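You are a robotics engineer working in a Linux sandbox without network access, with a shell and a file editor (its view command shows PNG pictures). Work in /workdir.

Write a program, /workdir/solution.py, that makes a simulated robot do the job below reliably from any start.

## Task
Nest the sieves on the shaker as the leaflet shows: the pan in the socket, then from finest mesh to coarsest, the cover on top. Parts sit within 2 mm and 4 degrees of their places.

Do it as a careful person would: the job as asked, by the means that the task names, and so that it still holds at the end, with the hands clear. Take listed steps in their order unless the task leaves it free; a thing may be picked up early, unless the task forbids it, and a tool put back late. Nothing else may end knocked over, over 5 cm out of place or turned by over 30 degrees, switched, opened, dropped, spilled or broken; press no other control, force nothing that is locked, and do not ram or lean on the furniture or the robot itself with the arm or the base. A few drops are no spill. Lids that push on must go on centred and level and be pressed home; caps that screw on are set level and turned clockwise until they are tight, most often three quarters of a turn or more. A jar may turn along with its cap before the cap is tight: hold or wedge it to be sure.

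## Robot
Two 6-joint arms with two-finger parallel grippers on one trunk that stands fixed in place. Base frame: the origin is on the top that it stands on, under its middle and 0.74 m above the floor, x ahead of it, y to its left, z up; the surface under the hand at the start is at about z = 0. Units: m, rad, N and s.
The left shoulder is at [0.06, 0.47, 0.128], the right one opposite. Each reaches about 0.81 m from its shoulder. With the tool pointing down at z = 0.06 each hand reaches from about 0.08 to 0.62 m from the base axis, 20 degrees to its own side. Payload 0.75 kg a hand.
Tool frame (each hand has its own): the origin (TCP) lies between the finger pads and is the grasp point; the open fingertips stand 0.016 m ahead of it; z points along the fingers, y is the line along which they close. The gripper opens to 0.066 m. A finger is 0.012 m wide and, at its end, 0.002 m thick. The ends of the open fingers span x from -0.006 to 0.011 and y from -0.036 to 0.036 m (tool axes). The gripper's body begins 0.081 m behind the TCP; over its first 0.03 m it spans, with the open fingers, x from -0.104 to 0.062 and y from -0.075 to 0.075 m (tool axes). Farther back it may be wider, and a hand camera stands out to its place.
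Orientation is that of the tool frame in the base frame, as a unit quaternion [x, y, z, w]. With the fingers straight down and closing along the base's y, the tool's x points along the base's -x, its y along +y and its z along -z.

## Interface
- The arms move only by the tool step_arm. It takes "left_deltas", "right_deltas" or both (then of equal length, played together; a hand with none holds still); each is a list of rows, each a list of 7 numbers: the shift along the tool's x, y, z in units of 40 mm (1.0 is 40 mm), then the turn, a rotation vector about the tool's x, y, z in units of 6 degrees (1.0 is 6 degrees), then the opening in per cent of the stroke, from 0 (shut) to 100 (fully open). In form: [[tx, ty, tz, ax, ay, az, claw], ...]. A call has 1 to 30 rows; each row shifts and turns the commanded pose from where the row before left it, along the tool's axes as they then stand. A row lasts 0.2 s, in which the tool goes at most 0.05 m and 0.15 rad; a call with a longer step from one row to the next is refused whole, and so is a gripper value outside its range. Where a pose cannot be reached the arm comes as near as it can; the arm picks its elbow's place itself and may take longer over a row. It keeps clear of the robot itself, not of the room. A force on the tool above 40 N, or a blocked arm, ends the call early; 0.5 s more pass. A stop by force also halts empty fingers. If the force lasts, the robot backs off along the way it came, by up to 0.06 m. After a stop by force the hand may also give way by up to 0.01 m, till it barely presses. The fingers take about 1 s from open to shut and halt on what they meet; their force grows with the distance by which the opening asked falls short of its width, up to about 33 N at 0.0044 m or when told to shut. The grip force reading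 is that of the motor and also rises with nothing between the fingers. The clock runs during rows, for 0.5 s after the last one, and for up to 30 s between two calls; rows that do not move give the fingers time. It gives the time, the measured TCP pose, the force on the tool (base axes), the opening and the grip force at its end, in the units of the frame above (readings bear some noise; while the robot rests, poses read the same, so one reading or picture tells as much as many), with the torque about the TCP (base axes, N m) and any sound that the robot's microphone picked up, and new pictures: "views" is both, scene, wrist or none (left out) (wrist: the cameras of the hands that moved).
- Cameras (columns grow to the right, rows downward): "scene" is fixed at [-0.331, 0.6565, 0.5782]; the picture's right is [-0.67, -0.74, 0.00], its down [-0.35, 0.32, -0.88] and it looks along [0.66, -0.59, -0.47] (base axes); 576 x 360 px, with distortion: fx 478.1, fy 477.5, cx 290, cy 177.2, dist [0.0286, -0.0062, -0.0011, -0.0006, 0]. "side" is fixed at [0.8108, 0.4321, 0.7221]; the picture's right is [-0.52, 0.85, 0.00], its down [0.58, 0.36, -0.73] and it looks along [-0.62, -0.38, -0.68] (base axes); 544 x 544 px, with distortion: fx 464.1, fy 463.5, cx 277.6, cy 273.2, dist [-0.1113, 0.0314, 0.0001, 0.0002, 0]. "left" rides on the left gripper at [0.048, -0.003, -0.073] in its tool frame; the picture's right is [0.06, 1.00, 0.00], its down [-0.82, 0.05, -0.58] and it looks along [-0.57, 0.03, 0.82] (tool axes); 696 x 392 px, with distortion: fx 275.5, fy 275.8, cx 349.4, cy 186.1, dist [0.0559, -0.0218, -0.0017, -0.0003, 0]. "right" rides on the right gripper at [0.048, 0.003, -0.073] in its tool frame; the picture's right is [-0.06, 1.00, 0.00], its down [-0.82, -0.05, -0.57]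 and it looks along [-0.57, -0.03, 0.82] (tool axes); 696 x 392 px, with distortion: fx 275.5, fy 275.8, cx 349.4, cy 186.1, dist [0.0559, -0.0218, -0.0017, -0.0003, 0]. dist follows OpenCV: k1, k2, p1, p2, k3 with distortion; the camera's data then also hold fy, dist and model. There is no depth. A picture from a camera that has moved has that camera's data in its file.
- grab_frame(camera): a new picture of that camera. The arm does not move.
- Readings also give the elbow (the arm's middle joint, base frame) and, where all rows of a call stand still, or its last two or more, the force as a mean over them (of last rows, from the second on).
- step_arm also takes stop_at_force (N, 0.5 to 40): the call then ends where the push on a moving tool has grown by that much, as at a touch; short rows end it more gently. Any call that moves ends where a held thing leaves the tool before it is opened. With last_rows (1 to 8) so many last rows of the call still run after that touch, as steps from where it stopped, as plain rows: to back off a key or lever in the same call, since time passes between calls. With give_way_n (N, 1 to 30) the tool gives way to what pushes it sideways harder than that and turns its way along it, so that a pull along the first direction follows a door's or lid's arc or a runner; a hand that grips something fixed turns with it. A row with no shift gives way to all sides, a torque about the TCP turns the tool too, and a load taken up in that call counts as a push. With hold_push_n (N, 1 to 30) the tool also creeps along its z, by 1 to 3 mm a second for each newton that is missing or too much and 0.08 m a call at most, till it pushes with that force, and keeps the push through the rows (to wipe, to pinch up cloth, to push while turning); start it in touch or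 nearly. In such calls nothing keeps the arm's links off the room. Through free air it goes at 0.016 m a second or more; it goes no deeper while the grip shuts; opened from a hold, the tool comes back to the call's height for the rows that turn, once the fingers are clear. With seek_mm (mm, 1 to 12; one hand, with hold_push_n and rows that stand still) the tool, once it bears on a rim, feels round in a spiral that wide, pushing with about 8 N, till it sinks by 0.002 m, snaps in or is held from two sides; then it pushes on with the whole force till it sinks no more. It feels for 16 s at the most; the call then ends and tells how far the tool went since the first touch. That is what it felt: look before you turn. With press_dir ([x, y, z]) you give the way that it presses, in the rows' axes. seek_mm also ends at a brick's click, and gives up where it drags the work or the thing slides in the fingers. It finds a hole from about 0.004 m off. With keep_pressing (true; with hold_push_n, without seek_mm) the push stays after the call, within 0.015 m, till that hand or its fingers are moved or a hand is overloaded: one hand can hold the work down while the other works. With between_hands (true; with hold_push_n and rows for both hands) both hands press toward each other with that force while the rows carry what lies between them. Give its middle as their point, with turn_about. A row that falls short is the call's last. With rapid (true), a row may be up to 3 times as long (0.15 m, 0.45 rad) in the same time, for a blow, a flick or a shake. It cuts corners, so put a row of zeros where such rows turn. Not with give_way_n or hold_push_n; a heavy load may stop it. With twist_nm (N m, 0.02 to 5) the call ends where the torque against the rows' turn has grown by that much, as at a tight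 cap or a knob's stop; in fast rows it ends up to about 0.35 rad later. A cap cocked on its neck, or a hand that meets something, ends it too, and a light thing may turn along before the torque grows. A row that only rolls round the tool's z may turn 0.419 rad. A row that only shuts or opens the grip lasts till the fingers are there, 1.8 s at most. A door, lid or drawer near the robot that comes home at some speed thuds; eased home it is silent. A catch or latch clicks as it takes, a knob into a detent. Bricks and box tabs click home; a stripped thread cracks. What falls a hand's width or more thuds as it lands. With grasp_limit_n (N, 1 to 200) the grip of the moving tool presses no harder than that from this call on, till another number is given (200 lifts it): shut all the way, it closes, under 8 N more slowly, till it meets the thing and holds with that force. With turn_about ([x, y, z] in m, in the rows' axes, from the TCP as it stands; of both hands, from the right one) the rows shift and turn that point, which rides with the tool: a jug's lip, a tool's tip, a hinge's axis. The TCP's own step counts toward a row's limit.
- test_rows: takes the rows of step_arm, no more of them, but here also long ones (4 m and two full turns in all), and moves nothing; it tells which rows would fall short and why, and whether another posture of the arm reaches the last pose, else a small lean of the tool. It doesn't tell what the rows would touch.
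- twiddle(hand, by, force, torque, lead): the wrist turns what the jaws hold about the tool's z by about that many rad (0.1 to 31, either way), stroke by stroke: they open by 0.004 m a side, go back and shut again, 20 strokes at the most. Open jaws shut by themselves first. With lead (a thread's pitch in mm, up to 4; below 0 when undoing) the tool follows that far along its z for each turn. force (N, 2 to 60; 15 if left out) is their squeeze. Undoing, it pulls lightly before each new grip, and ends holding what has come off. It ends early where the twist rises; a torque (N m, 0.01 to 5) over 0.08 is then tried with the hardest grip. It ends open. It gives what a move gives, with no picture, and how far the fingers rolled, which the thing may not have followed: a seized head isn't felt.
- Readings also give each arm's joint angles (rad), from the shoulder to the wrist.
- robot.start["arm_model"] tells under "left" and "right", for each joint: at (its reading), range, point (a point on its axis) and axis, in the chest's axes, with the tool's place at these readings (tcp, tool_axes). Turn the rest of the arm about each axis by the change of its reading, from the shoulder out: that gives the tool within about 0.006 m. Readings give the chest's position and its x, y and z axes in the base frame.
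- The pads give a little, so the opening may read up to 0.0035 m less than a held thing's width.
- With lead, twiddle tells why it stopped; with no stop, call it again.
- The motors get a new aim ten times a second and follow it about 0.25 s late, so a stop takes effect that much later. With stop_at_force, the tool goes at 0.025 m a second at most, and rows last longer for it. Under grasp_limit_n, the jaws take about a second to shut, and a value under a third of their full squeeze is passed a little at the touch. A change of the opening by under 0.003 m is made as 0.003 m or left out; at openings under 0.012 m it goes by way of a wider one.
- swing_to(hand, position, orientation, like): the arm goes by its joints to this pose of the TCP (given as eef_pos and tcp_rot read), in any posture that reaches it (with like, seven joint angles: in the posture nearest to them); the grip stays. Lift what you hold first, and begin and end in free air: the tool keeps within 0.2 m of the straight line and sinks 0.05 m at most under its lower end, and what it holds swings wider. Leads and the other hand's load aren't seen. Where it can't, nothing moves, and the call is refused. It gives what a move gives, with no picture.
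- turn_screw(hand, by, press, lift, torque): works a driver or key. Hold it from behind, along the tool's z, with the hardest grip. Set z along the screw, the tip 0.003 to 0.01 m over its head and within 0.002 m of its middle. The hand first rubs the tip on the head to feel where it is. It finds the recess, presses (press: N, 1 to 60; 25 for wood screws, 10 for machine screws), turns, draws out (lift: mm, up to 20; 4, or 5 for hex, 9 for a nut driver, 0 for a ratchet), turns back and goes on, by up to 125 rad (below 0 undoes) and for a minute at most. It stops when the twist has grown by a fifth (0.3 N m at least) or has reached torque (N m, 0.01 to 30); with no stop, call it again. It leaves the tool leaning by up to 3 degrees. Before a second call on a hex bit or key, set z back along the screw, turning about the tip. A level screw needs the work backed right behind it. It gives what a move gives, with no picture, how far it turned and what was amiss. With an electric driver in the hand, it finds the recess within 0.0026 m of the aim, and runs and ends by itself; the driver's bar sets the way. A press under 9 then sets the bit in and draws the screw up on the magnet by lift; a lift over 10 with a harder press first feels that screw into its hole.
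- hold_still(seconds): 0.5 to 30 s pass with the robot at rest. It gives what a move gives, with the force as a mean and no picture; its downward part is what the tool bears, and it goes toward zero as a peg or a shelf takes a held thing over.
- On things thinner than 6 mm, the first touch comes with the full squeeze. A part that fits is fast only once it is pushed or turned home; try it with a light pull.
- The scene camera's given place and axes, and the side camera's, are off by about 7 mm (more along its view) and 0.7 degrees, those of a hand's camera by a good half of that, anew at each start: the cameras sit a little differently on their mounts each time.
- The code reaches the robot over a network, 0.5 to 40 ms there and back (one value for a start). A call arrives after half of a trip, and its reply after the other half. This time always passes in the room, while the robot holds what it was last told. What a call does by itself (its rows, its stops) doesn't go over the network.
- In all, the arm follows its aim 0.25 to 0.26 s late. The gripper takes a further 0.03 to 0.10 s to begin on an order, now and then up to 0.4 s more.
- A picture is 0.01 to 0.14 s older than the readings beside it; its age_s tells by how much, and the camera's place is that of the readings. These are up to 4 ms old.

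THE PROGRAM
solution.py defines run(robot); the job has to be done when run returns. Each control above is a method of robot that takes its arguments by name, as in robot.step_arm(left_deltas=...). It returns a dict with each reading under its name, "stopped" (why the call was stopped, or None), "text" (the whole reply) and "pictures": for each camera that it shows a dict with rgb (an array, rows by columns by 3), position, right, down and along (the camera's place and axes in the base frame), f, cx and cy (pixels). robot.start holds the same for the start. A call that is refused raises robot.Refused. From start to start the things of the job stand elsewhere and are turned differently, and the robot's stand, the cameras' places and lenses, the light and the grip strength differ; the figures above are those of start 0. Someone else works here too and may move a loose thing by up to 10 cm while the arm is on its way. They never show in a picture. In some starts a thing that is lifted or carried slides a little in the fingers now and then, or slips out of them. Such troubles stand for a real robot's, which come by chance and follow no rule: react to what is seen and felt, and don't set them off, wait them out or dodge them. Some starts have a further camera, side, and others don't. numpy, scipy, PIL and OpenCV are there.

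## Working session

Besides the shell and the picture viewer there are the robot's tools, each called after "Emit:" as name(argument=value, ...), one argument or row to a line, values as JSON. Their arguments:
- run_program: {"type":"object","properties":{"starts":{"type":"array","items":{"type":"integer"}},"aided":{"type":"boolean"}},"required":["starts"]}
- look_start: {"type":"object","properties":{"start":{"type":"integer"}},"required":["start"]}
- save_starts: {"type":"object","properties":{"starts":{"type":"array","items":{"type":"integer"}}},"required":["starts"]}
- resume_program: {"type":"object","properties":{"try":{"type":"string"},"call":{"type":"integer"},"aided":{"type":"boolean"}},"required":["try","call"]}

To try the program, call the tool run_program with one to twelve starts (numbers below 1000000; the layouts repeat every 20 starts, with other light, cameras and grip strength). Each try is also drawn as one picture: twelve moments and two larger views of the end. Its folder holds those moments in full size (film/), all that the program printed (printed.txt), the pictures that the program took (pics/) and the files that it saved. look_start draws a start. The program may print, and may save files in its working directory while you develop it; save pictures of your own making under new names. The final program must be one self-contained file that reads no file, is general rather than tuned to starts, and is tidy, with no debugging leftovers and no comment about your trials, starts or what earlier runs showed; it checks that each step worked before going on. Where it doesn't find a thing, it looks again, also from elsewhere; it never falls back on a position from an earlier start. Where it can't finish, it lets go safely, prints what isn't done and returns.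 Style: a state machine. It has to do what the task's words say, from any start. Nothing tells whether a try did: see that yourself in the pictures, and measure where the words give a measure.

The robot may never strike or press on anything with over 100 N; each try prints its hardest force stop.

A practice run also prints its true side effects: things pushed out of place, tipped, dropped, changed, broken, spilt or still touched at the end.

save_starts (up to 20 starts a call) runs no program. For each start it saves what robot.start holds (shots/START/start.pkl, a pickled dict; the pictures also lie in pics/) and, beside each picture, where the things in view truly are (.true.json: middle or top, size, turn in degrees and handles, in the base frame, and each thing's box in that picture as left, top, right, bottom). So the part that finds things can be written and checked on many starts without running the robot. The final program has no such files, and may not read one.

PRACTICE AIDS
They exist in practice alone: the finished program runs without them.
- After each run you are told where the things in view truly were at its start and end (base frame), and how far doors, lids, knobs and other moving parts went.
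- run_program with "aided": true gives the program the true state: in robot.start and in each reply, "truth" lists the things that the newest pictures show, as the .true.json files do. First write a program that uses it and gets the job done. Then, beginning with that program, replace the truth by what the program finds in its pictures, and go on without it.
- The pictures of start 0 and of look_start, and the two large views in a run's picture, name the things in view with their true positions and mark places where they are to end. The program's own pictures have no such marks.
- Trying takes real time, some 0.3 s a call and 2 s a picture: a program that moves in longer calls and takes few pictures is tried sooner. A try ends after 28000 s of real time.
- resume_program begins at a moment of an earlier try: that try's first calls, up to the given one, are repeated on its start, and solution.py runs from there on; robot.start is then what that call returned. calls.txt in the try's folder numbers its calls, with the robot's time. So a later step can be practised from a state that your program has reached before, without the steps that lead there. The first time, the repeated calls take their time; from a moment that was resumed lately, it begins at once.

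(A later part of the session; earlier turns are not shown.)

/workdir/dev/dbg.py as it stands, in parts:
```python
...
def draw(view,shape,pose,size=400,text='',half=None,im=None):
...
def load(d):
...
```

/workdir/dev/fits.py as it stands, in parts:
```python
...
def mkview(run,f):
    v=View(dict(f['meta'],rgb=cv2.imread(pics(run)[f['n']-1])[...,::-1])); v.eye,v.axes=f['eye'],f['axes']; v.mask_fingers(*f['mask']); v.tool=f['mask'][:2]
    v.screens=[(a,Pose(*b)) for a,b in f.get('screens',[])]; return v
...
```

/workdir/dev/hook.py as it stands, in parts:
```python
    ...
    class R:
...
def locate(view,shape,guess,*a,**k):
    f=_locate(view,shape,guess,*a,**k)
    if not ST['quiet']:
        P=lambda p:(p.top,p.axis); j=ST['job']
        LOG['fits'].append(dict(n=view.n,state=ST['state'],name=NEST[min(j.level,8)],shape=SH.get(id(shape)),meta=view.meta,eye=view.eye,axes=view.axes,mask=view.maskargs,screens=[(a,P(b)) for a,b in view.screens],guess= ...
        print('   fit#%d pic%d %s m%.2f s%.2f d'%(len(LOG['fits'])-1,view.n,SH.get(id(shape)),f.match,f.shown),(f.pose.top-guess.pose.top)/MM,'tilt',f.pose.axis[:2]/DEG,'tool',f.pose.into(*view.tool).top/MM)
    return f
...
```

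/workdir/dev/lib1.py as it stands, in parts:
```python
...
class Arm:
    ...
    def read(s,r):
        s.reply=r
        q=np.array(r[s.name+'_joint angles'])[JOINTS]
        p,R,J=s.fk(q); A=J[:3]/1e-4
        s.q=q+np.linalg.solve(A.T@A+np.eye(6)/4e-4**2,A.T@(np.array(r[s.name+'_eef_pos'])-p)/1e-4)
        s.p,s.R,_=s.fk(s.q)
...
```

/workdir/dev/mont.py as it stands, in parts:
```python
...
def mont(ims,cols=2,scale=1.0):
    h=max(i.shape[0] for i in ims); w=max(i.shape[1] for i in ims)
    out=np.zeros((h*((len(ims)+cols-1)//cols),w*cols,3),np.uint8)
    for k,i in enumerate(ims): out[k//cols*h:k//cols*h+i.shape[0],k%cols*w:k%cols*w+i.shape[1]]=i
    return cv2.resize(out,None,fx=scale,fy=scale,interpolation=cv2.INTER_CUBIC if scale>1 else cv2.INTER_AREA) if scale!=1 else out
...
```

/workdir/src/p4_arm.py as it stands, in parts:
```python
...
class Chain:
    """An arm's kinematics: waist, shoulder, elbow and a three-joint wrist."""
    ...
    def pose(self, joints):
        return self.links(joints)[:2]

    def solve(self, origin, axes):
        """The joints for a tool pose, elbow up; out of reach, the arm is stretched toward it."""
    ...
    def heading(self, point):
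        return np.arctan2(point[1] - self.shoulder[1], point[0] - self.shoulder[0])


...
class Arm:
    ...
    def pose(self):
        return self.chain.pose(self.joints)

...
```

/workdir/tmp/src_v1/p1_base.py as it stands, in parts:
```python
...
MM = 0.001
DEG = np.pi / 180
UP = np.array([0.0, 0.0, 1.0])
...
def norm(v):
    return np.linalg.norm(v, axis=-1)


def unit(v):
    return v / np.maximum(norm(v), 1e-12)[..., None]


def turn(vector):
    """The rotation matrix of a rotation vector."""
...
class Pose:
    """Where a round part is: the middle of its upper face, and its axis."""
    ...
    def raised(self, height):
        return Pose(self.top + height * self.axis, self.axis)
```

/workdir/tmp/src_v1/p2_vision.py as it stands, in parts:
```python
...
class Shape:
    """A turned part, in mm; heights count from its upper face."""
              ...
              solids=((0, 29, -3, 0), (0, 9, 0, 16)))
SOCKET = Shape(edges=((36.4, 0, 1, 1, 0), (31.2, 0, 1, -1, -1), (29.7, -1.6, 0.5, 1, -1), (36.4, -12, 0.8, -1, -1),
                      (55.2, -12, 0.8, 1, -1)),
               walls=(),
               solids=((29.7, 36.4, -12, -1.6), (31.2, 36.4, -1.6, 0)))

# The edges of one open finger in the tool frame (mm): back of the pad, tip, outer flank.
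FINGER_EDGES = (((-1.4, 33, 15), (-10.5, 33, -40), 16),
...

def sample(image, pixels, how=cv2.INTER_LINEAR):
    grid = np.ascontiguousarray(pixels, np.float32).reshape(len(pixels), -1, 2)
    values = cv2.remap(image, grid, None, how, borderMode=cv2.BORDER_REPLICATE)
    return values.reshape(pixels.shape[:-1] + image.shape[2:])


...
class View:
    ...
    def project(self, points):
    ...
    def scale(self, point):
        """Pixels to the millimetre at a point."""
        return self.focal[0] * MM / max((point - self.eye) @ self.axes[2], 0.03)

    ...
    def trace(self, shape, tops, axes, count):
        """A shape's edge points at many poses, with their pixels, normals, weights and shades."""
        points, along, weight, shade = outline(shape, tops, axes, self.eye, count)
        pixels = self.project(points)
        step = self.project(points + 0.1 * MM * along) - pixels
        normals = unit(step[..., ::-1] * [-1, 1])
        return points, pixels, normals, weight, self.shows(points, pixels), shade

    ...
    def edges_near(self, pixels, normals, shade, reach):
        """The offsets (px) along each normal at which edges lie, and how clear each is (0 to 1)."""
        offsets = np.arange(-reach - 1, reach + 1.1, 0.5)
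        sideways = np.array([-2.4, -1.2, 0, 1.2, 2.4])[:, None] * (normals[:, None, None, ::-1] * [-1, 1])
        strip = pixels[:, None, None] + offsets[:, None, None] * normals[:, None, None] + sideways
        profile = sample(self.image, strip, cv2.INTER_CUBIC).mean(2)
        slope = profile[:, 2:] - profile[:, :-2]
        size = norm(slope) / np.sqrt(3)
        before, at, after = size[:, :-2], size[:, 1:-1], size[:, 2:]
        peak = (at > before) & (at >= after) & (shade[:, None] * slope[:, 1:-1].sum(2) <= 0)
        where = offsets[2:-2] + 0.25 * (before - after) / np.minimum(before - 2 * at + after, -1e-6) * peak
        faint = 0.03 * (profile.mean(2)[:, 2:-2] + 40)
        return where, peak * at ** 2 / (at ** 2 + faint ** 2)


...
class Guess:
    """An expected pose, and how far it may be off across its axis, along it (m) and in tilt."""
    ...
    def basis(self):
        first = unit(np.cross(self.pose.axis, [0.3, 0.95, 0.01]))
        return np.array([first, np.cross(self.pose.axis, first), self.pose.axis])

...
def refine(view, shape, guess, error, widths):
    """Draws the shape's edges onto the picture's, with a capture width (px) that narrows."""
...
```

```bash
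cd /workdir && for s in 3 6 18; do echo == $s; grep -E -B14 '^> (withdraw|retry)' runs/009_start$s/printed.txt | cut -c1-135 | sed 's/lag \[[^]]*\]//' ; done
```

```text
== 3
   fit#7 pic12 PAN m0.72 s0.79 d [-0. -0.  0.] tilt [-0.3 -0.3] tool [ 1.7 -0.7  1.7]
   fit#8 pic12 SOCKET m0.69 s0.36 d [ 0.8 -0.2  0.1] tilt [-0.  0.] tool [12.4 -1.5 40.8]
   truth pan ([293, -103, 108], 0) on ([293, -103, 42], 0)
> lower pan right try 1
     nudge [ 0.8 -1.2 -3. ]  got [ 0.8 -1.2 -2.6]  err [ 0.   0.  18.9]
     nudge [-0.  -0.  -2.7]  got [ 0.2 -0.2 -2.7]  err [ 0.3 -0.2 16.2]
     nudge [-0.3  0.2 -1.2]  got [ 0.6  0.3 -2. ]  err [ 0.9  0.1 14.2]
     nudge [-0.9 -0.1  0. ]  got [-0.8 -0.2 -1.1]  err [ 0.  -0.1 13.2]
     nudge [-0.   0.1 -3. ]  got [ 0.5  0.1 -1.7]  err [ 0.5 -0.  11.5]
     nudge [-0.5  0.  -3. ]  got [-0.1  0.  -0.1]  err [ 0.4 -0.  11.4]
     nudge [-0.8  0.  -3. ]  got [-0.5 -0.  -0.6]  err [-0.1 -0.  10.8]
     nudge [ 0.1  0.  -3. ]  got [-0.3  0.1 -0.7]  err [-0.4  0.1 10. ]
   fit#9 pic13 PAN m0.78 s0.80 d [-0.3 -0.4  0.1] tilt [-1.8 -2.3] tool [ 2.2 -0.7  1.5]
   truth pan ([294, -103, 96], 3) on ([293, -103, 42], 0)
> retry pan right try 1
--
     nudge [ 0.  0. 37.]  got [-0.7 -0.5 28.2]  
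     nudge [-10.9  -0.1  27.5]  got [-9.1 -0.5 15.5]  
   fit#25 pic25 SIEVE m0.78 s1.00 d [-0.7  0.9 -0. ] tilt [-0.2 -0.1] tool [ 8.1  0.1 45.8]
   truth purple ([293, -103, 112], 0) on ([294, -103, 88], 0)
> accept purple left try 1
   astray est [-0.3  0.5 44. ] socket [ 294.  -103.1   81.9]
> choose blue left try 0
     travel 1 to [250. 380. 250.] short [ 3.2 -2.2 -1.1]
     travel 1 to [ 320.5 -243.5  155.6] short [-1.4 -2.2  3.8]
   scan pic 26 {'blue': 0.91} True
   grasp cost 0.4 lean 25 swerve 40 offsets [-0.9 -0.3  0.5  2.6 -0.4 -3.1]
> reach blue right try 1
     travel 1 to [ 318.6 -250.    89.3] short [ 0.5  2.3 -2.1]
   fit#26 pic27 SIEVE m0.15 s0.97 d [4.4 3.4 0.8] tilt [-0.3  1. ] tool [ 9.1 -4.1 48. ]
> withdraw blue right try 1
--
> align green left try 1
     nudge [  5.7 -70.9   0. ] [-0.3  0.3 -6.3] got [  6.1 -70.3  -4.3]  
     nudge [-0.3 -0.7 -6. ]  got [ 1.7 -0.3 -1.3]  
     nudge [-2.  -0.4 -6. ]  got [ -0.9  -0.2 -13.1]  
     nudge [-1.1 -0.2 -1.2]  got [-1.4 -0.4 -4.2]  
   fit#41 pic41 SIEVE m0.69 s0.74 d [ 0.  -0.  -0.1] tilt [ 0.3 -0.8] tool [-0.4  0.1 -0.3]
   fit#42 pic41 SIEVE m0.52 s0.13 d [ 0.5 -1.3  0. ] tilt [-0.  0.] tool [16.7  0.1 32.1]
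   truth green ([293, -103, 173], 1) on ([293, -103, 136], 0)
> lower green left try 1
     nudge [ 1.3  0.1 -2. ]  got [ 0.4 -0.2  0.2]  err [-1.  -0.3 12.8]
     nudge [ 1.1  0.4 -2.1]  got [ 0.4 -0.1 -0. ]  err [-0.6 -0.4 12.8]
     nudge [ 0.6  0.4 -2.1]  got [1.  0.3 0.6]  err [ 0.4 -0.2 13.4]
   fit#43 pic42 SIEVE m0.70 s0.74 d [ 0. -0. -0.] tilt [ 0.1 -0.3] tool [-0.5  0.1 -0.3]
   truth green ([294, -105, 174], 0) on ([293, -103, 136], 0)
> retry green left try 1
== 6
     nudge [-0.2 -0.4 -1.2]  got [-0.5  0.1 -1.6]  
   fit#7 pic12 PAN m0.78 s0.80 d [-0.  0. -0.] tilt [-0.6 -0.4] tool [ 2.4 -0.   2.2]
   fit#8 pic12 SOCKET m0.62 s0.31 d [ 0.6 -0.3  0. ] tilt [-0.2  0.1] tool [14.1 -0.8 39.9]
   truth pan ([242, -40, 107], 0) on ([242, -41, 42], 0)
> lower pan right try 1
     nudge [ 0.1 -0.9 -3. ]  got [-0.1 -1.4 -1.6]  err [-0.1 -0.5 18.9]
     nudge [ 0.1  0.5 -2.7]  got [ 0.4  0.2 -3.1]  err [ 0.3 -0.3 15.8]
     nudge [-0.3  0.3 -1.2]  got [-0.4 -0.1 -1.3]  err [-0.1 -0.4 14.5]
     nudge [ 0.1  0.4 -3. ]  got [-0.2 -0.1 -2.6]  err [-0.3 -0.5 11.8]
     nudge [ 0.6  0.9 -3. ]  got [ 0.4  0.4 -0.5]  err [ 0.1 -0.1 11.3]
     nudge [-0.1  0.1 -3. ]  got [ 0.1  0.3 -0.2]  err [ 0.2  0.3 11.1]
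     nudge [-0.2 -0.3 -3. ]  got [-0.1 -0.  -0.1]  err [ 0.1  0.3 11. ]
   fit#9 pic13 PAN m0.78 s0.80 d [-0. -0.  0.] tilt [-0.6 -0.8] tool [ 2.5 -0.   2.1]
   truth pan ([242, -40, 97], 1) on ([242, -41, 42], 0)
> retry pan right try 1
== 18
     nudge [ 0.  0. 37.]  got [-1.1 -0.1 29.4]  
     nudge [-8.4  0.1 28.5]  got [-6.   0.2 13.8]  
   fit#37 pic38 SIEVE m0.72 s1.00 d [0.9 0.9 0.1] tilt [-0.3 -0.1] tool [ 6.4  0.6 42.9]
   truth green ([246, -21, 160], 0) on ([246, -22, 136], 0)
> accept green left try 1
   astray est [-0.6  0.2 91.8] socket [243.9 -24.1  84.2]
> choose yellow left try 0
     travel 1 to [250. 380. 250.] short [ 1.1 -2.5  0.5]
     travel 1 to [ 226.5 -212.5  156.7] short [-2.1 -4.8  3.7]
   scan pic 39 {'yellow': 0.83, 'black': 0.83} True
   grasp cost 0.1 lean 20 swerve 25 offsets [ 0.9  0.2 -0.1 -3.4  0.9 -0.5]
> reach yellow right try 1
     travel 1 to [ 221.7 -215.6   91.4] short [-0.8 -1.  -0.8]
   fit#38 pic40 SIEVE m0.09 s0.86 d [-10.9  -6.9  -3.5] tilt [-2.3  1.5] tool [19.9  5.4 49.5]
> withdraw yellow right try 1
```

```bash
cd /workdir && cat > dev/an4.py <<'E'
import sys
sys.argv=['x']; __name__='x'
exec(open('/workdir/dev/fits.py').read())
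ims=[]
for run in ['runs/008_start2']+['runs/009_start%d'%s for s in(1,3,6,18)]:
    L=pickle.load(open(run+'/log.pkl','rb'))
    f=[f for f in L['fits'] if f['state']=='release' and f['shape']=='PAN'][0]
    v=mkview(run,f); P=Pose(*f['fit']); v.screens=[(((0,29.8,-32,0.7),),P)]
    g=locate(v,SOCKET,Guess(P.raised(-0.0195),2*MM,2*MM,0.3*DEG)); H=turn(UP*Chain(pickle.load(open('shots/2/start.pkl','rb')),'right').heading(P.top)).T
    print(run,'pan-socket',H@(P.top-g.pose.top)/MM,'ray',H@unit(P.top-v.eye),round(g.match,2),L['truth'][f['n']-1]['pan']['foot_top_z'])
    ims.append(draw(v,SOCKET,g.pose,620))
cv2.imwrite('tmp/a.png',mont(ims[:4],2))
print({k:t['foot_top_z'] for k,t in L['truth'][-1].items()})
E
python3 dev/an4.py
```

```text
runs/008_start2 pan-socket [-0.45 -0.11 20.21] ray [ 0.69 -0.02 -0.73] 0.77 [0.072, 0.103]
runs/009_start1 pan-socket [-0.2  -0.19 20.05] ray [ 0.27 -0.05 -0.96] 0.45 [0.072, 0.103]
runs/009_start3 pan-socket [-0.89 -0.72 20.41] ray [ 0.55  0.02 -0.84] 0.79 [0.072, 0.103]
runs/009_start6 pan-socket [-0.13 -0.09 20.42] ray [ 0.44 -0.02 -0.9 ] 0.7 [0.072, 0.103]
runs/009_start18 pan-socket [-1.44  0.06 20.33] ray [ 0.56 -0.02 -0.83] 0.55 [0.072, 0.103]
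{'shaker': [0.0, 0.084], 'pan': [0.072, 0.103], 'purple': [0.096, 0.127], 'blue': [0.12, 0.151], 'green': [0.144, 0.175], 'yellow': [0.168, 0.199], 'orange': [0.192, 0.223], 'red': [0.216, 0.247], 'black': [0.24, 0.271], 'cover': [0.264, 0.291], 'board': [0.0, 0.01], 'leaflet': [0.0, 0.265]}
```

View /workdir/tmp/a.png

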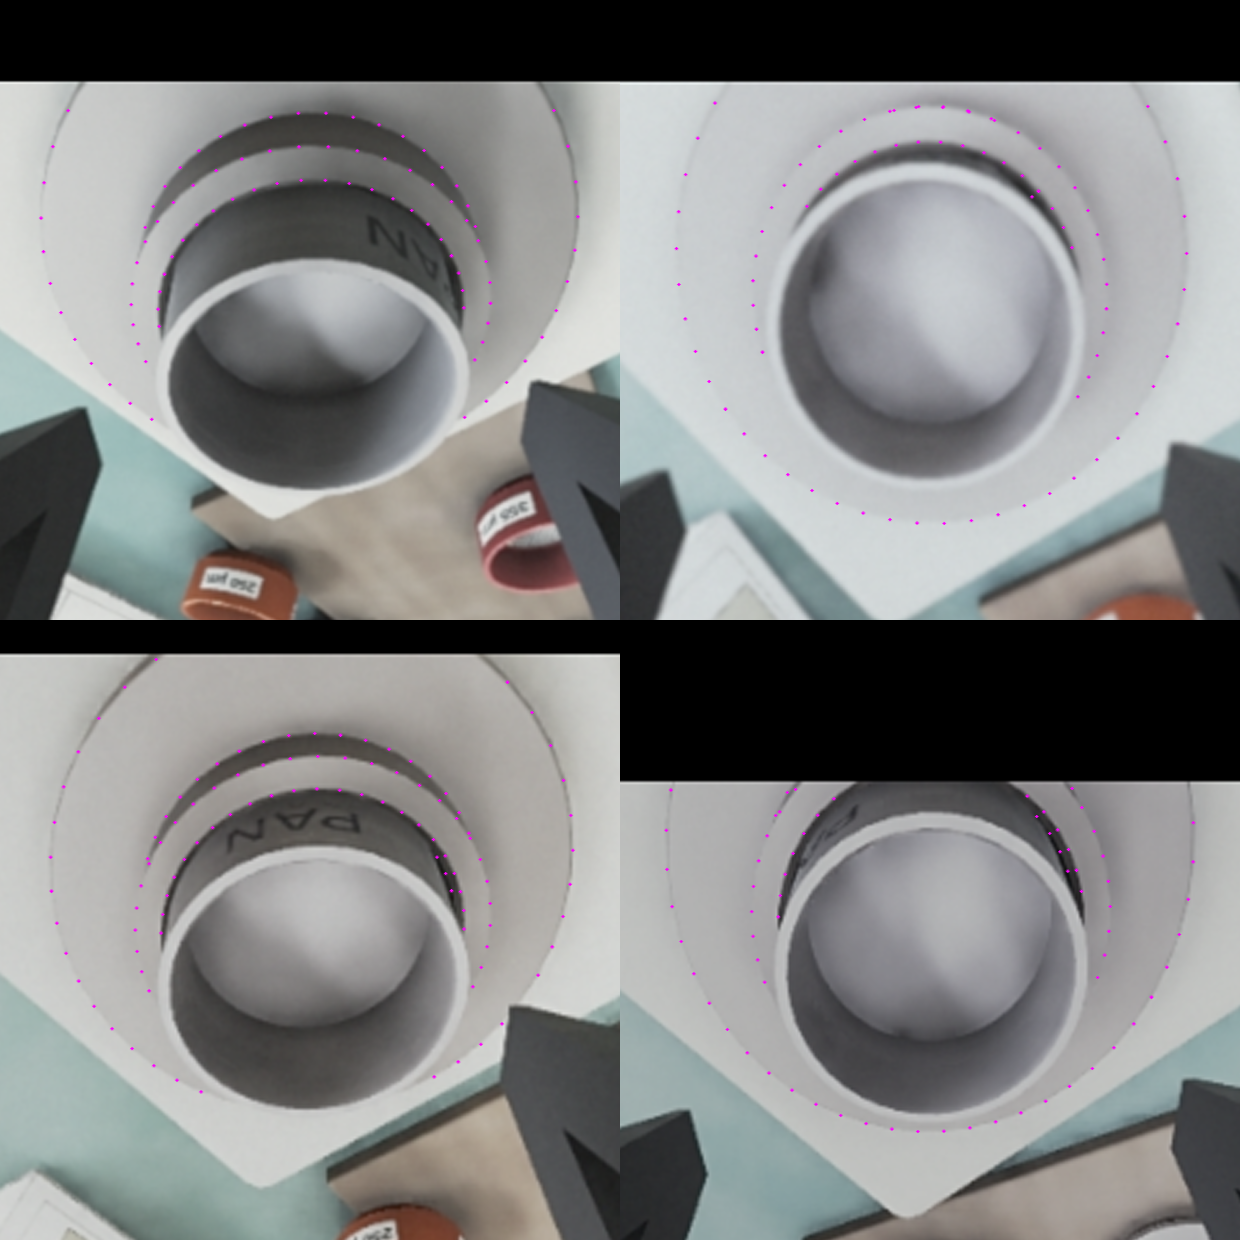

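```bash
cd /workdir && python3 - <<'E'
s=open('src/p2_vision.py').read()
a=s.index('SOCKET = Shape'); b=s.index('# The edges of one open finger')
s=s[:a]+'''SOCKET = Shape(edges=((36, 0, 1, 1, 0), (31, 0, 1, -1, -1), (29.5, -1.6, 0.5, 1, -1), (36, -12, 0.8, -1, -1),
                      (54.8, -12, 0.8, 1, -1)),
               walls=(),
               solids=((29.5, 36, -12, -1.6), (31, 36, -1.6, 0)))

'''+s[b:]
open('src/p2_vision.py','w').write(s)
E
python3 dev/an4.py | head -5; python3 dev/fits.py 2 640 runs/009_start6 7 runs/009_start18 7 runs/009_start3 41 runs/009_start1 5
```

```text
runs/008_start2 pan-socket [ 0.3  -0.13 19.28] ray [ 0.69 -0.02 -0.73] 0.75 [0.072, 0.103]
runs/009_start1 pan-socket [ 0.11 -0.27 18.94] ray [ 0.27 -0.05 -0.96] 0.43 [0.072, 0.103]
runs/009_start3 pan-socket [-0.18 -0.69 19.26] ray [ 0.55  0.02 -0.84] 0.8 [0.072, 0.103]
runs/009_start6 pan-socket [ 0.39 -0.12 19.21] ray [ 0.44 -0.02 -0.9 ] 0.71 [0.072, 0.103]
runs/009_start18 pan-socket [-0.81  0.03 19.26] ray [ 0.56 -0.02 -0.83] 0.56 [0.072, 0.103]
```

View /workdir/tmp/a.png

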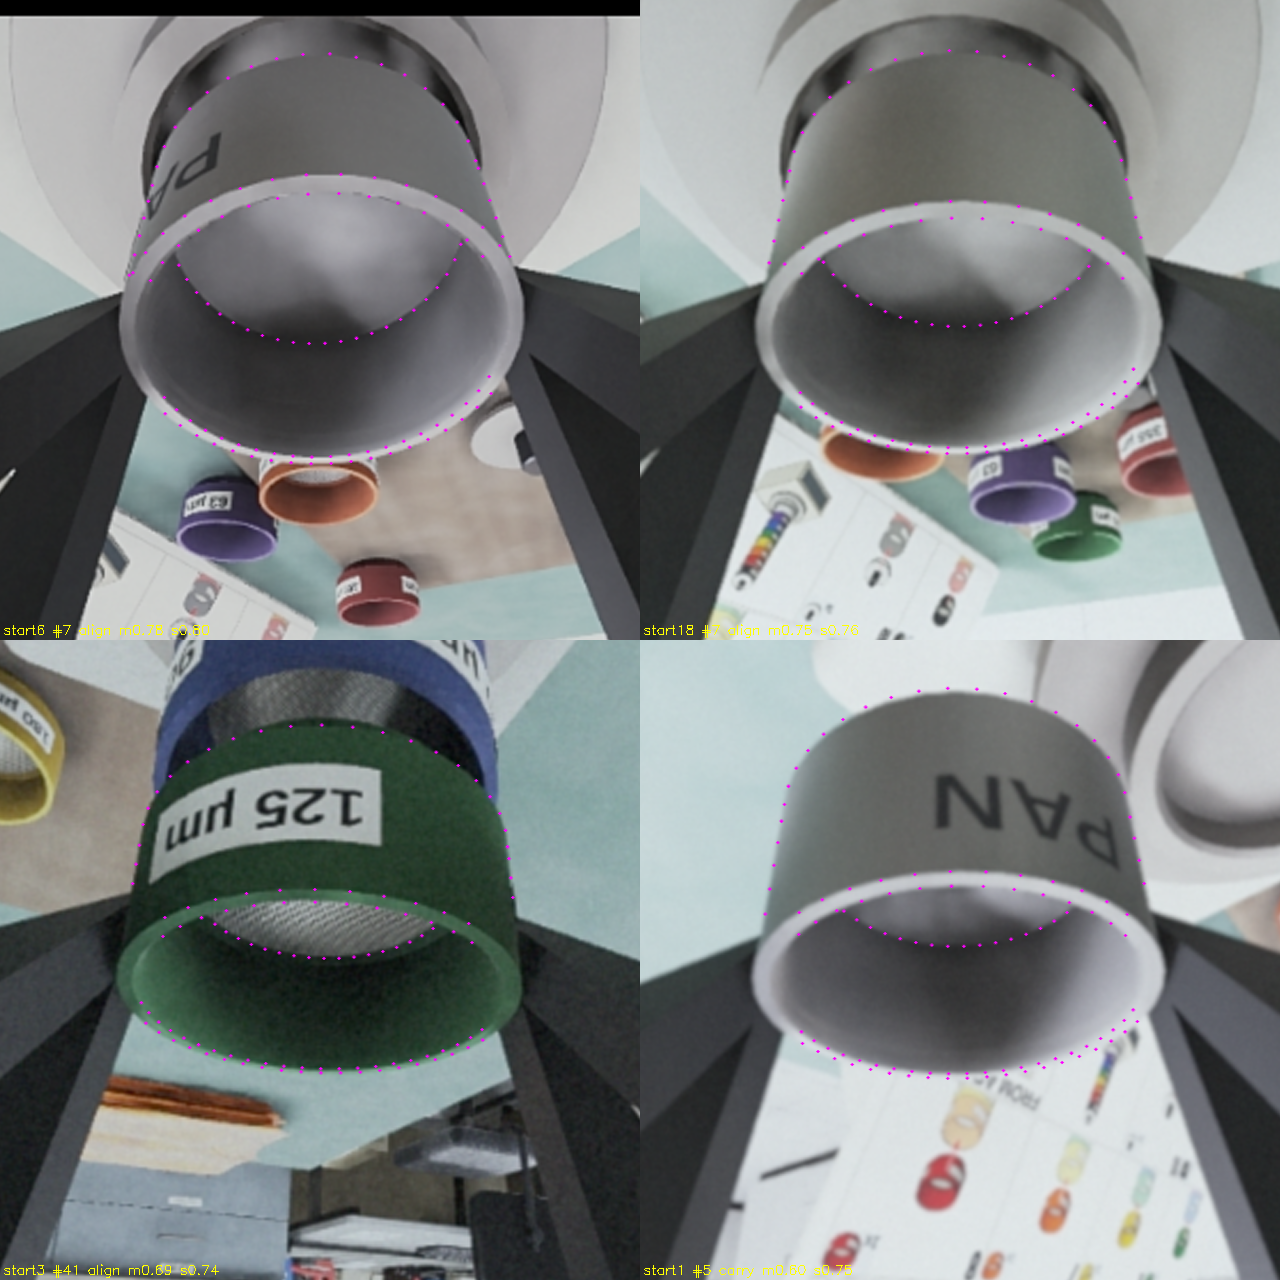

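```bash
cd /workdir && cat > dev/an5.py <<'E'
import sys
runs=sys.argv[1:]; __name__='x'
exec(open('/workdir/dev/fits.py').read())
np.set_printoptions(precision=1,suppress=True,linewidth=200,formatter={'float':lambda x:'%5.1f'%x})
for run in runs:
    L=pickle.load(open(run+'/log.pkl','rb')); print(run)
    for i,f in enumerate(L['fits']):
        if f['match']<0.4: continue
        v=mkview(run,f); sh=globals()[f['shape']]; g=Guess(Pose(*f['guess'][0]),*f['guess'][1:]); P=Pose(*f['fit'])
        B=g.basis(); e=np.r_[B@(P.top-g.pose.top)/[g.across,g.across,g.along],B[:2]@(P.axis/(P.axis@B[2]))/g.tilt]
        ray=np.r_[B@unit(P.top-v.eye)/[g.across,g.across,g.along],0,0]; px=norm(P.top-v.eye)/(29*v.scale(P.top))
        fs=[refine(v,sh,g,e+k*px*ray,(0.7,0.6,0.6,0.6)) for k in(0,-2,-1,1,2)]
        b=max(fs,key=lambda x:x.worth); d=(b.pose.top-fs[0].pose.top)@unit(P.top-v.eye)/MM
        if abs(d)>0.35: print('  #%d %s %s %s m%.3f -> %.3f depth %+.1f'%(i,f['state'],f['name'],f['shape'],fs[0].match,b.match,d),[(round(x.match,2),round((x.pose.top-P.top)@unit(P.top-v.eye)/MM,1)) for x in fs].__repr__().replace('np.float64',''))
E
python3 dev/an5.py runs/009_start{1,6,18} runs/008_start2
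```

```text
runs/009_start1
runs/009_start6
runs/009_start18
runs/008_start2
  #31 grip green SIEVE m0.652 -> 0.668 depth +1.1 [((0.65), (-0.1)), ((0.63), (-0.5)), ((0.65), (-0.0)), ((0.65), (-0.0)), ((0.67), (1.1))]
  #55 lower orange SIEVE m0.674 -> 0.677 depth +0.4 [((0.67), (0.0)), ((0.68), (-0.2)), ((0.68), (-0.1)), ((0.68), (0.4)), ((0.63), (1.4))]
```

```bash
cd /workdir && cat > dev/an6.py <<'E'
import sys
runs=sys.argv[1:]; __name__='x'
exec(open('/workdir/dev/fits.py').read())
np.set_printoptions(precision=2,suppress=True,linewidth=200,formatter={'float':lambda x:'%5.2f'%x})
import collections
tot=collections.defaultdict(list)
for run in runs:
    L=pickle.load(open(run+'/log.pkl','rb')); R=collections.defaultdict(list)
    for i,f in enumerate(L['fits']):
        if f['match']<0.5 or f['shape']=='SOCKET' or f['shown']<0.6: continue
        v=mkview(run,f); sh=globals()[f['shape']]; P=Pose(*f['fit'])
        pts,pix,nor,w,s,shade=[x[0] for x in v.trace(sh,P.top[None],P.axis[None],48)]
        eid=np.concatenate([[k]*int(48*min(1,e[0]/16)) for k,e in enumerate(sh.edges)]); eid=np.r_[eid,[9]*(len(w)-len(eid))].astype(int)
        u=(w>0)&s; pts,pix,nor,shade,eid=pts[u],pix[u],nor[u],shade[u],eid[u]
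        cen=P.top+((pts-P.top)@P.axis)[:,None]*P.axis
        inw=np.sign(((pix-v.project(cen))*nor).sum(1)); near=((pts-cen)@(v.eye-P.top)>0)
        wh,cl=v.edges_near(pix,nor,shade*inw,2); k=(cl*np.exp(-0.5*(wh/1.2)**2)).argmax(1); r=wh[np.arange(len(k)),k]*inw; c=cl[np.arange(len(k)),k]
        a,b=[sample(v.image,(pix+d*inw[:,None]*nor)[None])[0].mean(1) for d in(1.5,-1.5)]
        for x in zip(r,c,(a-b)/(a+b),eid,near):
            if x[1]>0.6: R[f['arm']].append(x); tot[(f['shape'],x[3],x[4] if x[3]<9 else 0)].append(x[0]/v.scale(P.top))
    for h,x in R.items():
        x=np.array(x,float); print(run,h,'outward residual vs contrast',np.polyfit(x[:,2],x[:,0],1),'std %.2f'%x[:,0].std())
for k in sorted(tot): print(k[0],int(k[1]),'near' if k[2] else 'far',len(tot[k]),'mean mm %.2f sd %.2f'%(np.mean(tot[k]),np.std(tot[k])))
E
python3 dev/an6.py runs/009_start{1,3,6,18} runs/008_start2
```

```text
runs/009_start1 right outward residual vs contrast [ 0.19 -0.12] std 0.58
runs/009_start1 left outward residual vs contrast [ 0.32 -0.05] std 0.49
runs/009_start3 right outward residual vs contrast [ 0.49 -0.11] std 0.59
runs/009_start3 left outward residual vs contrast [ 0.57 -0.11] std 0.62
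runs/009_start6 right outward residual vs contrast [ 0.44 -0.10] std 0.56
runs/009_start6 left outward residual vs contrast [ 0.75 -0.17] std 0.64
runs/009_start18 right outward residual vs contrast [ 0.30 -0.07] std 0.55
runs/009_start18 left outward residual vs contrast [ 0.16 -0.09] std 0.59
runs/008_start2 right outward residual vs contrast [ 0.45 -0.14] std 0.62
runs/008_start2 left outward residual vs contrast [ 0.34 -0.05] std 0.64
COVER 0 far 355 mean mm 0.03 sd 0.11
COVER 0 near 549 mean mm 0.04 sd 0.09
COVER 1 far 273 mean mm -0.26 sd 0.20
COVER 1 near 248 mean mm -0.19 sd 0.22
COVER 2 near 364 mean mm -0.09 sd 0.08
COVER 9 far 169 mean mm -0.12 sd 0.08
PAN 0 far 833 mean mm 0.04 sd 0.09
PAN 0 near 840 mean mm -0.02 sd 0.08
PAN 1 far 1059 mean mm 0.01 sd 0.11
PAN 1 near 828 mean mm 0.11 sd 0.17
PAN 2 far 850 mean mm -0.22 sd 0.13
PAN 2 near 49 mean mm -0.10 sd 0.32
PAN 3 near 572 mean mm -0.17 sd 0.23
PAN 9 far 511 mean mm -0.00 sd 0.18
SIEVE 0 far 5342 mean mm -0.00 sd 0.17
SIEVE 0 near 4198 mean mm -0.03 sd 0.09
SIEVE 1 far 5118 mean mm 0.09 sd 0.17
SIEVE 1 near 4519 mean mm 0.07 sd 0.20
SIEVE 2 far 5704 mean mm -0.27 sd 0.23
SIEVE 2 near 473 mean mm -0.28 sd 0.16
SIEVE 3 near 3944 mean mm -0.02 sd 0.18
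SIEVE 9 far 2150 mean mm 0.01 sd 0.24
```

```bash
cd /workdir && python3 - <<'E'
s=open('src/p2_vision.py').read()
s=s.replace('''        offsets = np.arange(-reach - 1, reach + 1.1, 0.5)
''','''        offsets = np.arange(-reach - 1.5, reach + 1.6, 0.5)
''')
s=s.replace('''        slope = profile[:, 2:] - profile[:, :-2]
''','''        slope, level = profile[:, 3:-1] - profile[:, 1:-3], profile.mean(2) + 1
''')
s=s.replace('''        where = offsets[2:-2] + 0.25 * (before - after) / np.minimum(before - 2 * at + after, -1e-6) * peak
        faint = 0.03 * (profile.mean(2)[:, 2:-2] + 40)
        return where, peak * at ** 2 / (at ** 2 + faint ** 2)
''','''        where = offsets[3:-3] + 0.25 * (before - after) / np.minimum(before - 2 * at + after, -1e-6) * peak
        bleed = BLEED * (level[:, 6:] - level[:, :-6]) / (level[:, 6:] + level[:, :-6])
        faint = 0.03 * (level[:, 3:-3] + 40)
        return where + bleed, peak * at ** 2 / (at ** 2 + faint ** 2)
''')
s=s.replace('''def sample(image''','''BLEED = 0.45    # px by which a blurred edge at full contrast shifts toward its dark side


def sample(image''')
open('src/p2_vision.py','w').write(s)
E
cat > dev/an7.py <<'E'
# bundle adjustment of the shapes
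import sys
runs=sys.argv[1:]; __name__='x'
exec(open('/workdir/dev/fits.py').read())
np.set_printoptions(precision=2,suppress=True,linewidth=200,formatter={'float':lambda x:'%5.2f'%x})
D=[]
for run in runs:
    L=pickle.load(open(run+'/log.pkl','rb'))
    for f in L['fits']:
        if f['match']>0.45 and f['shown']>0.55: D.append((f['shape'],mkview(run,f),Pose(*f['fit'])))
for name in('SIEVE','PAN','COVER','SOCKET'):
    sh=globals()[name]; data=[[v,P] for n,v,P in D if n==name]; E=len(sh.edges)
    for it in range(4):
        H=np.zeros((2*E+1,)*2); g=np.zeros(2*E+1); ms=[]
        for d in data:
            v=d[0]; fit=refine(v,sh,Guess(d[1],3*MM,3*MM,5*DEG),np.zeros(5),(0.8,0.6,0.6)); P=d[1]=fit.pose; ms.append(fit.match)
            pts,pix,nor,w,s,shade=[x[0] for x in v.trace(sh,P.top[None],P.axis[None],48)]
            eid=np.concatenate([[k]*int(48*min(1,e[0]/16)) for k,e in enumerate(sh.edges)]); eid=np.r_[eid,[99]*(len(w)-len(eid))].astype(int)
            u=(w>0)&s; pts,pix,nor,shade,eid,w=pts[u],pix[u],nor[u],shade[u],eid[u],w[u]
            cen=P.top+((pts-P.top)@P.axis)[:,None]*P.axis; inw=np.sign(((pix-v.project(cen))*nor).sum(1))
            wh,cl=v.edges_near(pix,nor,shade*inw,2); pull=cl**2*np.exp(-0.5*(wh/0.9)**2); k=pull.argmax(1); r=wh[np.arange(len(k)),k]; W=w*pull.max(1)
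            sl=lambda dp:((v.project(pts+dp*0.1*MM)-pix)*nor).sum(1)/0.1
            B=Guess(P,1,1,1).basis()
            Jp=np.array([sl(b) for b in B]+[sl(np.cross(b,pts-P.top)/0.03) for b in B[:2]]).T
            a,b=[sample(v.image,(pix+x*nor)[None])[0].mean(1)+1 for x in(1.5,-1.5)]
            Js=np.array([x*(eid==e) for e in range(E) for x in(sl(unit(pts-cen)),sl(P.axis))]+[-(a-b)/(a+b)]).T
            J=np.c_[Jp,Js]; N=(J.T*W)@J; n=(J.T*W)@r; X=np.linalg.solve(N[:5,:5]+1e-3*np.eye(5),np.c_[N[:5,5:],n[:5]])
            H+=N[5:,5:]-N[5:,:5]@X[:,:-1]; g+=n[5:]-N[5:,:5]@X[:,-1]
        pr=np.ones(2*E+1)*3; pr[:2]=1e9; pr[3]=1e9 if name!='COVER' else 3
        x=np.linalg.solve(H+np.diag(pr),g); xs=np.linalg.solve((H+np.diag(pr))[:-1,:-1],g[:-1])
        sh=replace(sh,edges=tuple((e[0]+xs[2*k],e[1]+xs[2*k+1])+e[2:] for k,e in enumerate(sh.edges)))
        if name in('SIEVE','PAN'): sh=replace(sh,solids=((min(26.7,sh.edges[1][0]),min(29,sh.edges[3][0]),max(sh.edges[3][1],sh.solids[0][2]),0),)) if False else sh
        print(name,len(data),'match %.3f'%np.mean(ms),np.array([e[:2] for e in sh.edges]).ravel(),'bleed+%.2f'%x[-1])
E
python3 dev/an7.py runs/009_start{1,3,6,16,18} runs/008_start2
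```

```text
SIEVE 256 match 0.717 [29.00 -0.00 26.86  0.00 22.19 -21.43 29.00 -24.03] bleed+-0.26
SIEVE 256 match 0.767 [29.00 -0.00 26.91  0.00 22.21 -21.69 28.98 -24.03] bleed+-0.17
SIEVE 256 match 0.791 [29.00 -0.00 26.93  0.00 22.30 -22.00 28.97 -24.05] bleed+-0.13
SIEVE 256 match 0.816 [29.00 -0.00 26.93  0.00 22.36 -22.19 28.97 -24.09] bleed+-0.17
PAN 65 match 0.707 [29.00  0.00 26.88 -0.00 26.06 -29.25 28.96 -30.30] bleed+-0.17
PAN 65 match 0.774 [29.00  0.00 26.93 -0.00 25.99 -29.20 28.95 -30.17] bleed+-0.08
PAN 65 match 0.782 [29.00  0.00 26.93 -0.00 25.97 -29.18 28.95 -30.17] bleed+-0.06
PAN 65 match 0.786 [29.00  0.00 26.93 -0.00 25.96 -29.17 28.95 -30.17] bleed+-0.06
COVER 28 match 0.799 [29.00 -0.00  8.10 17.07  8.97 -0.05] bleed+-0.21
COVER 28 match 0.851 [29.00  0.00  7.98 17.06  8.98 -0.06] bleed+-0.14
COVER 28 match 0.860 [29.00  0.00  7.94 17.04  8.98 -0.07] bleed+-0.13
COVER 28 match 0.861 [29.00  0.00  7.93 17.04  8.99 -0.07] bleed+-0.12
SOCKET 18 match 0.686 [36.00  0.00 30.99 -0.00 29.43 -1.35 36.14 -11.80 54.84 -12.04] bleed+-0.00
SOCKET 18 match 0.689 [36.00  0.00 30.99 -0.00 29.42 -1.32 36.16 -11.70 54.85 -12.04] bleed+0.01
SOCKET 18 match 0.689 [36.00  0.00 30.99 -0.00 29.42 -1.32 36.17 -11.66 54.85 -12.03] bleed+0.00
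SOCKET 18 match 0.689 [36.00  0.00 30.99 -0.00 29.42 -1.32 36.17 -11.65 54.85 -12.03] bleed+0.00
```

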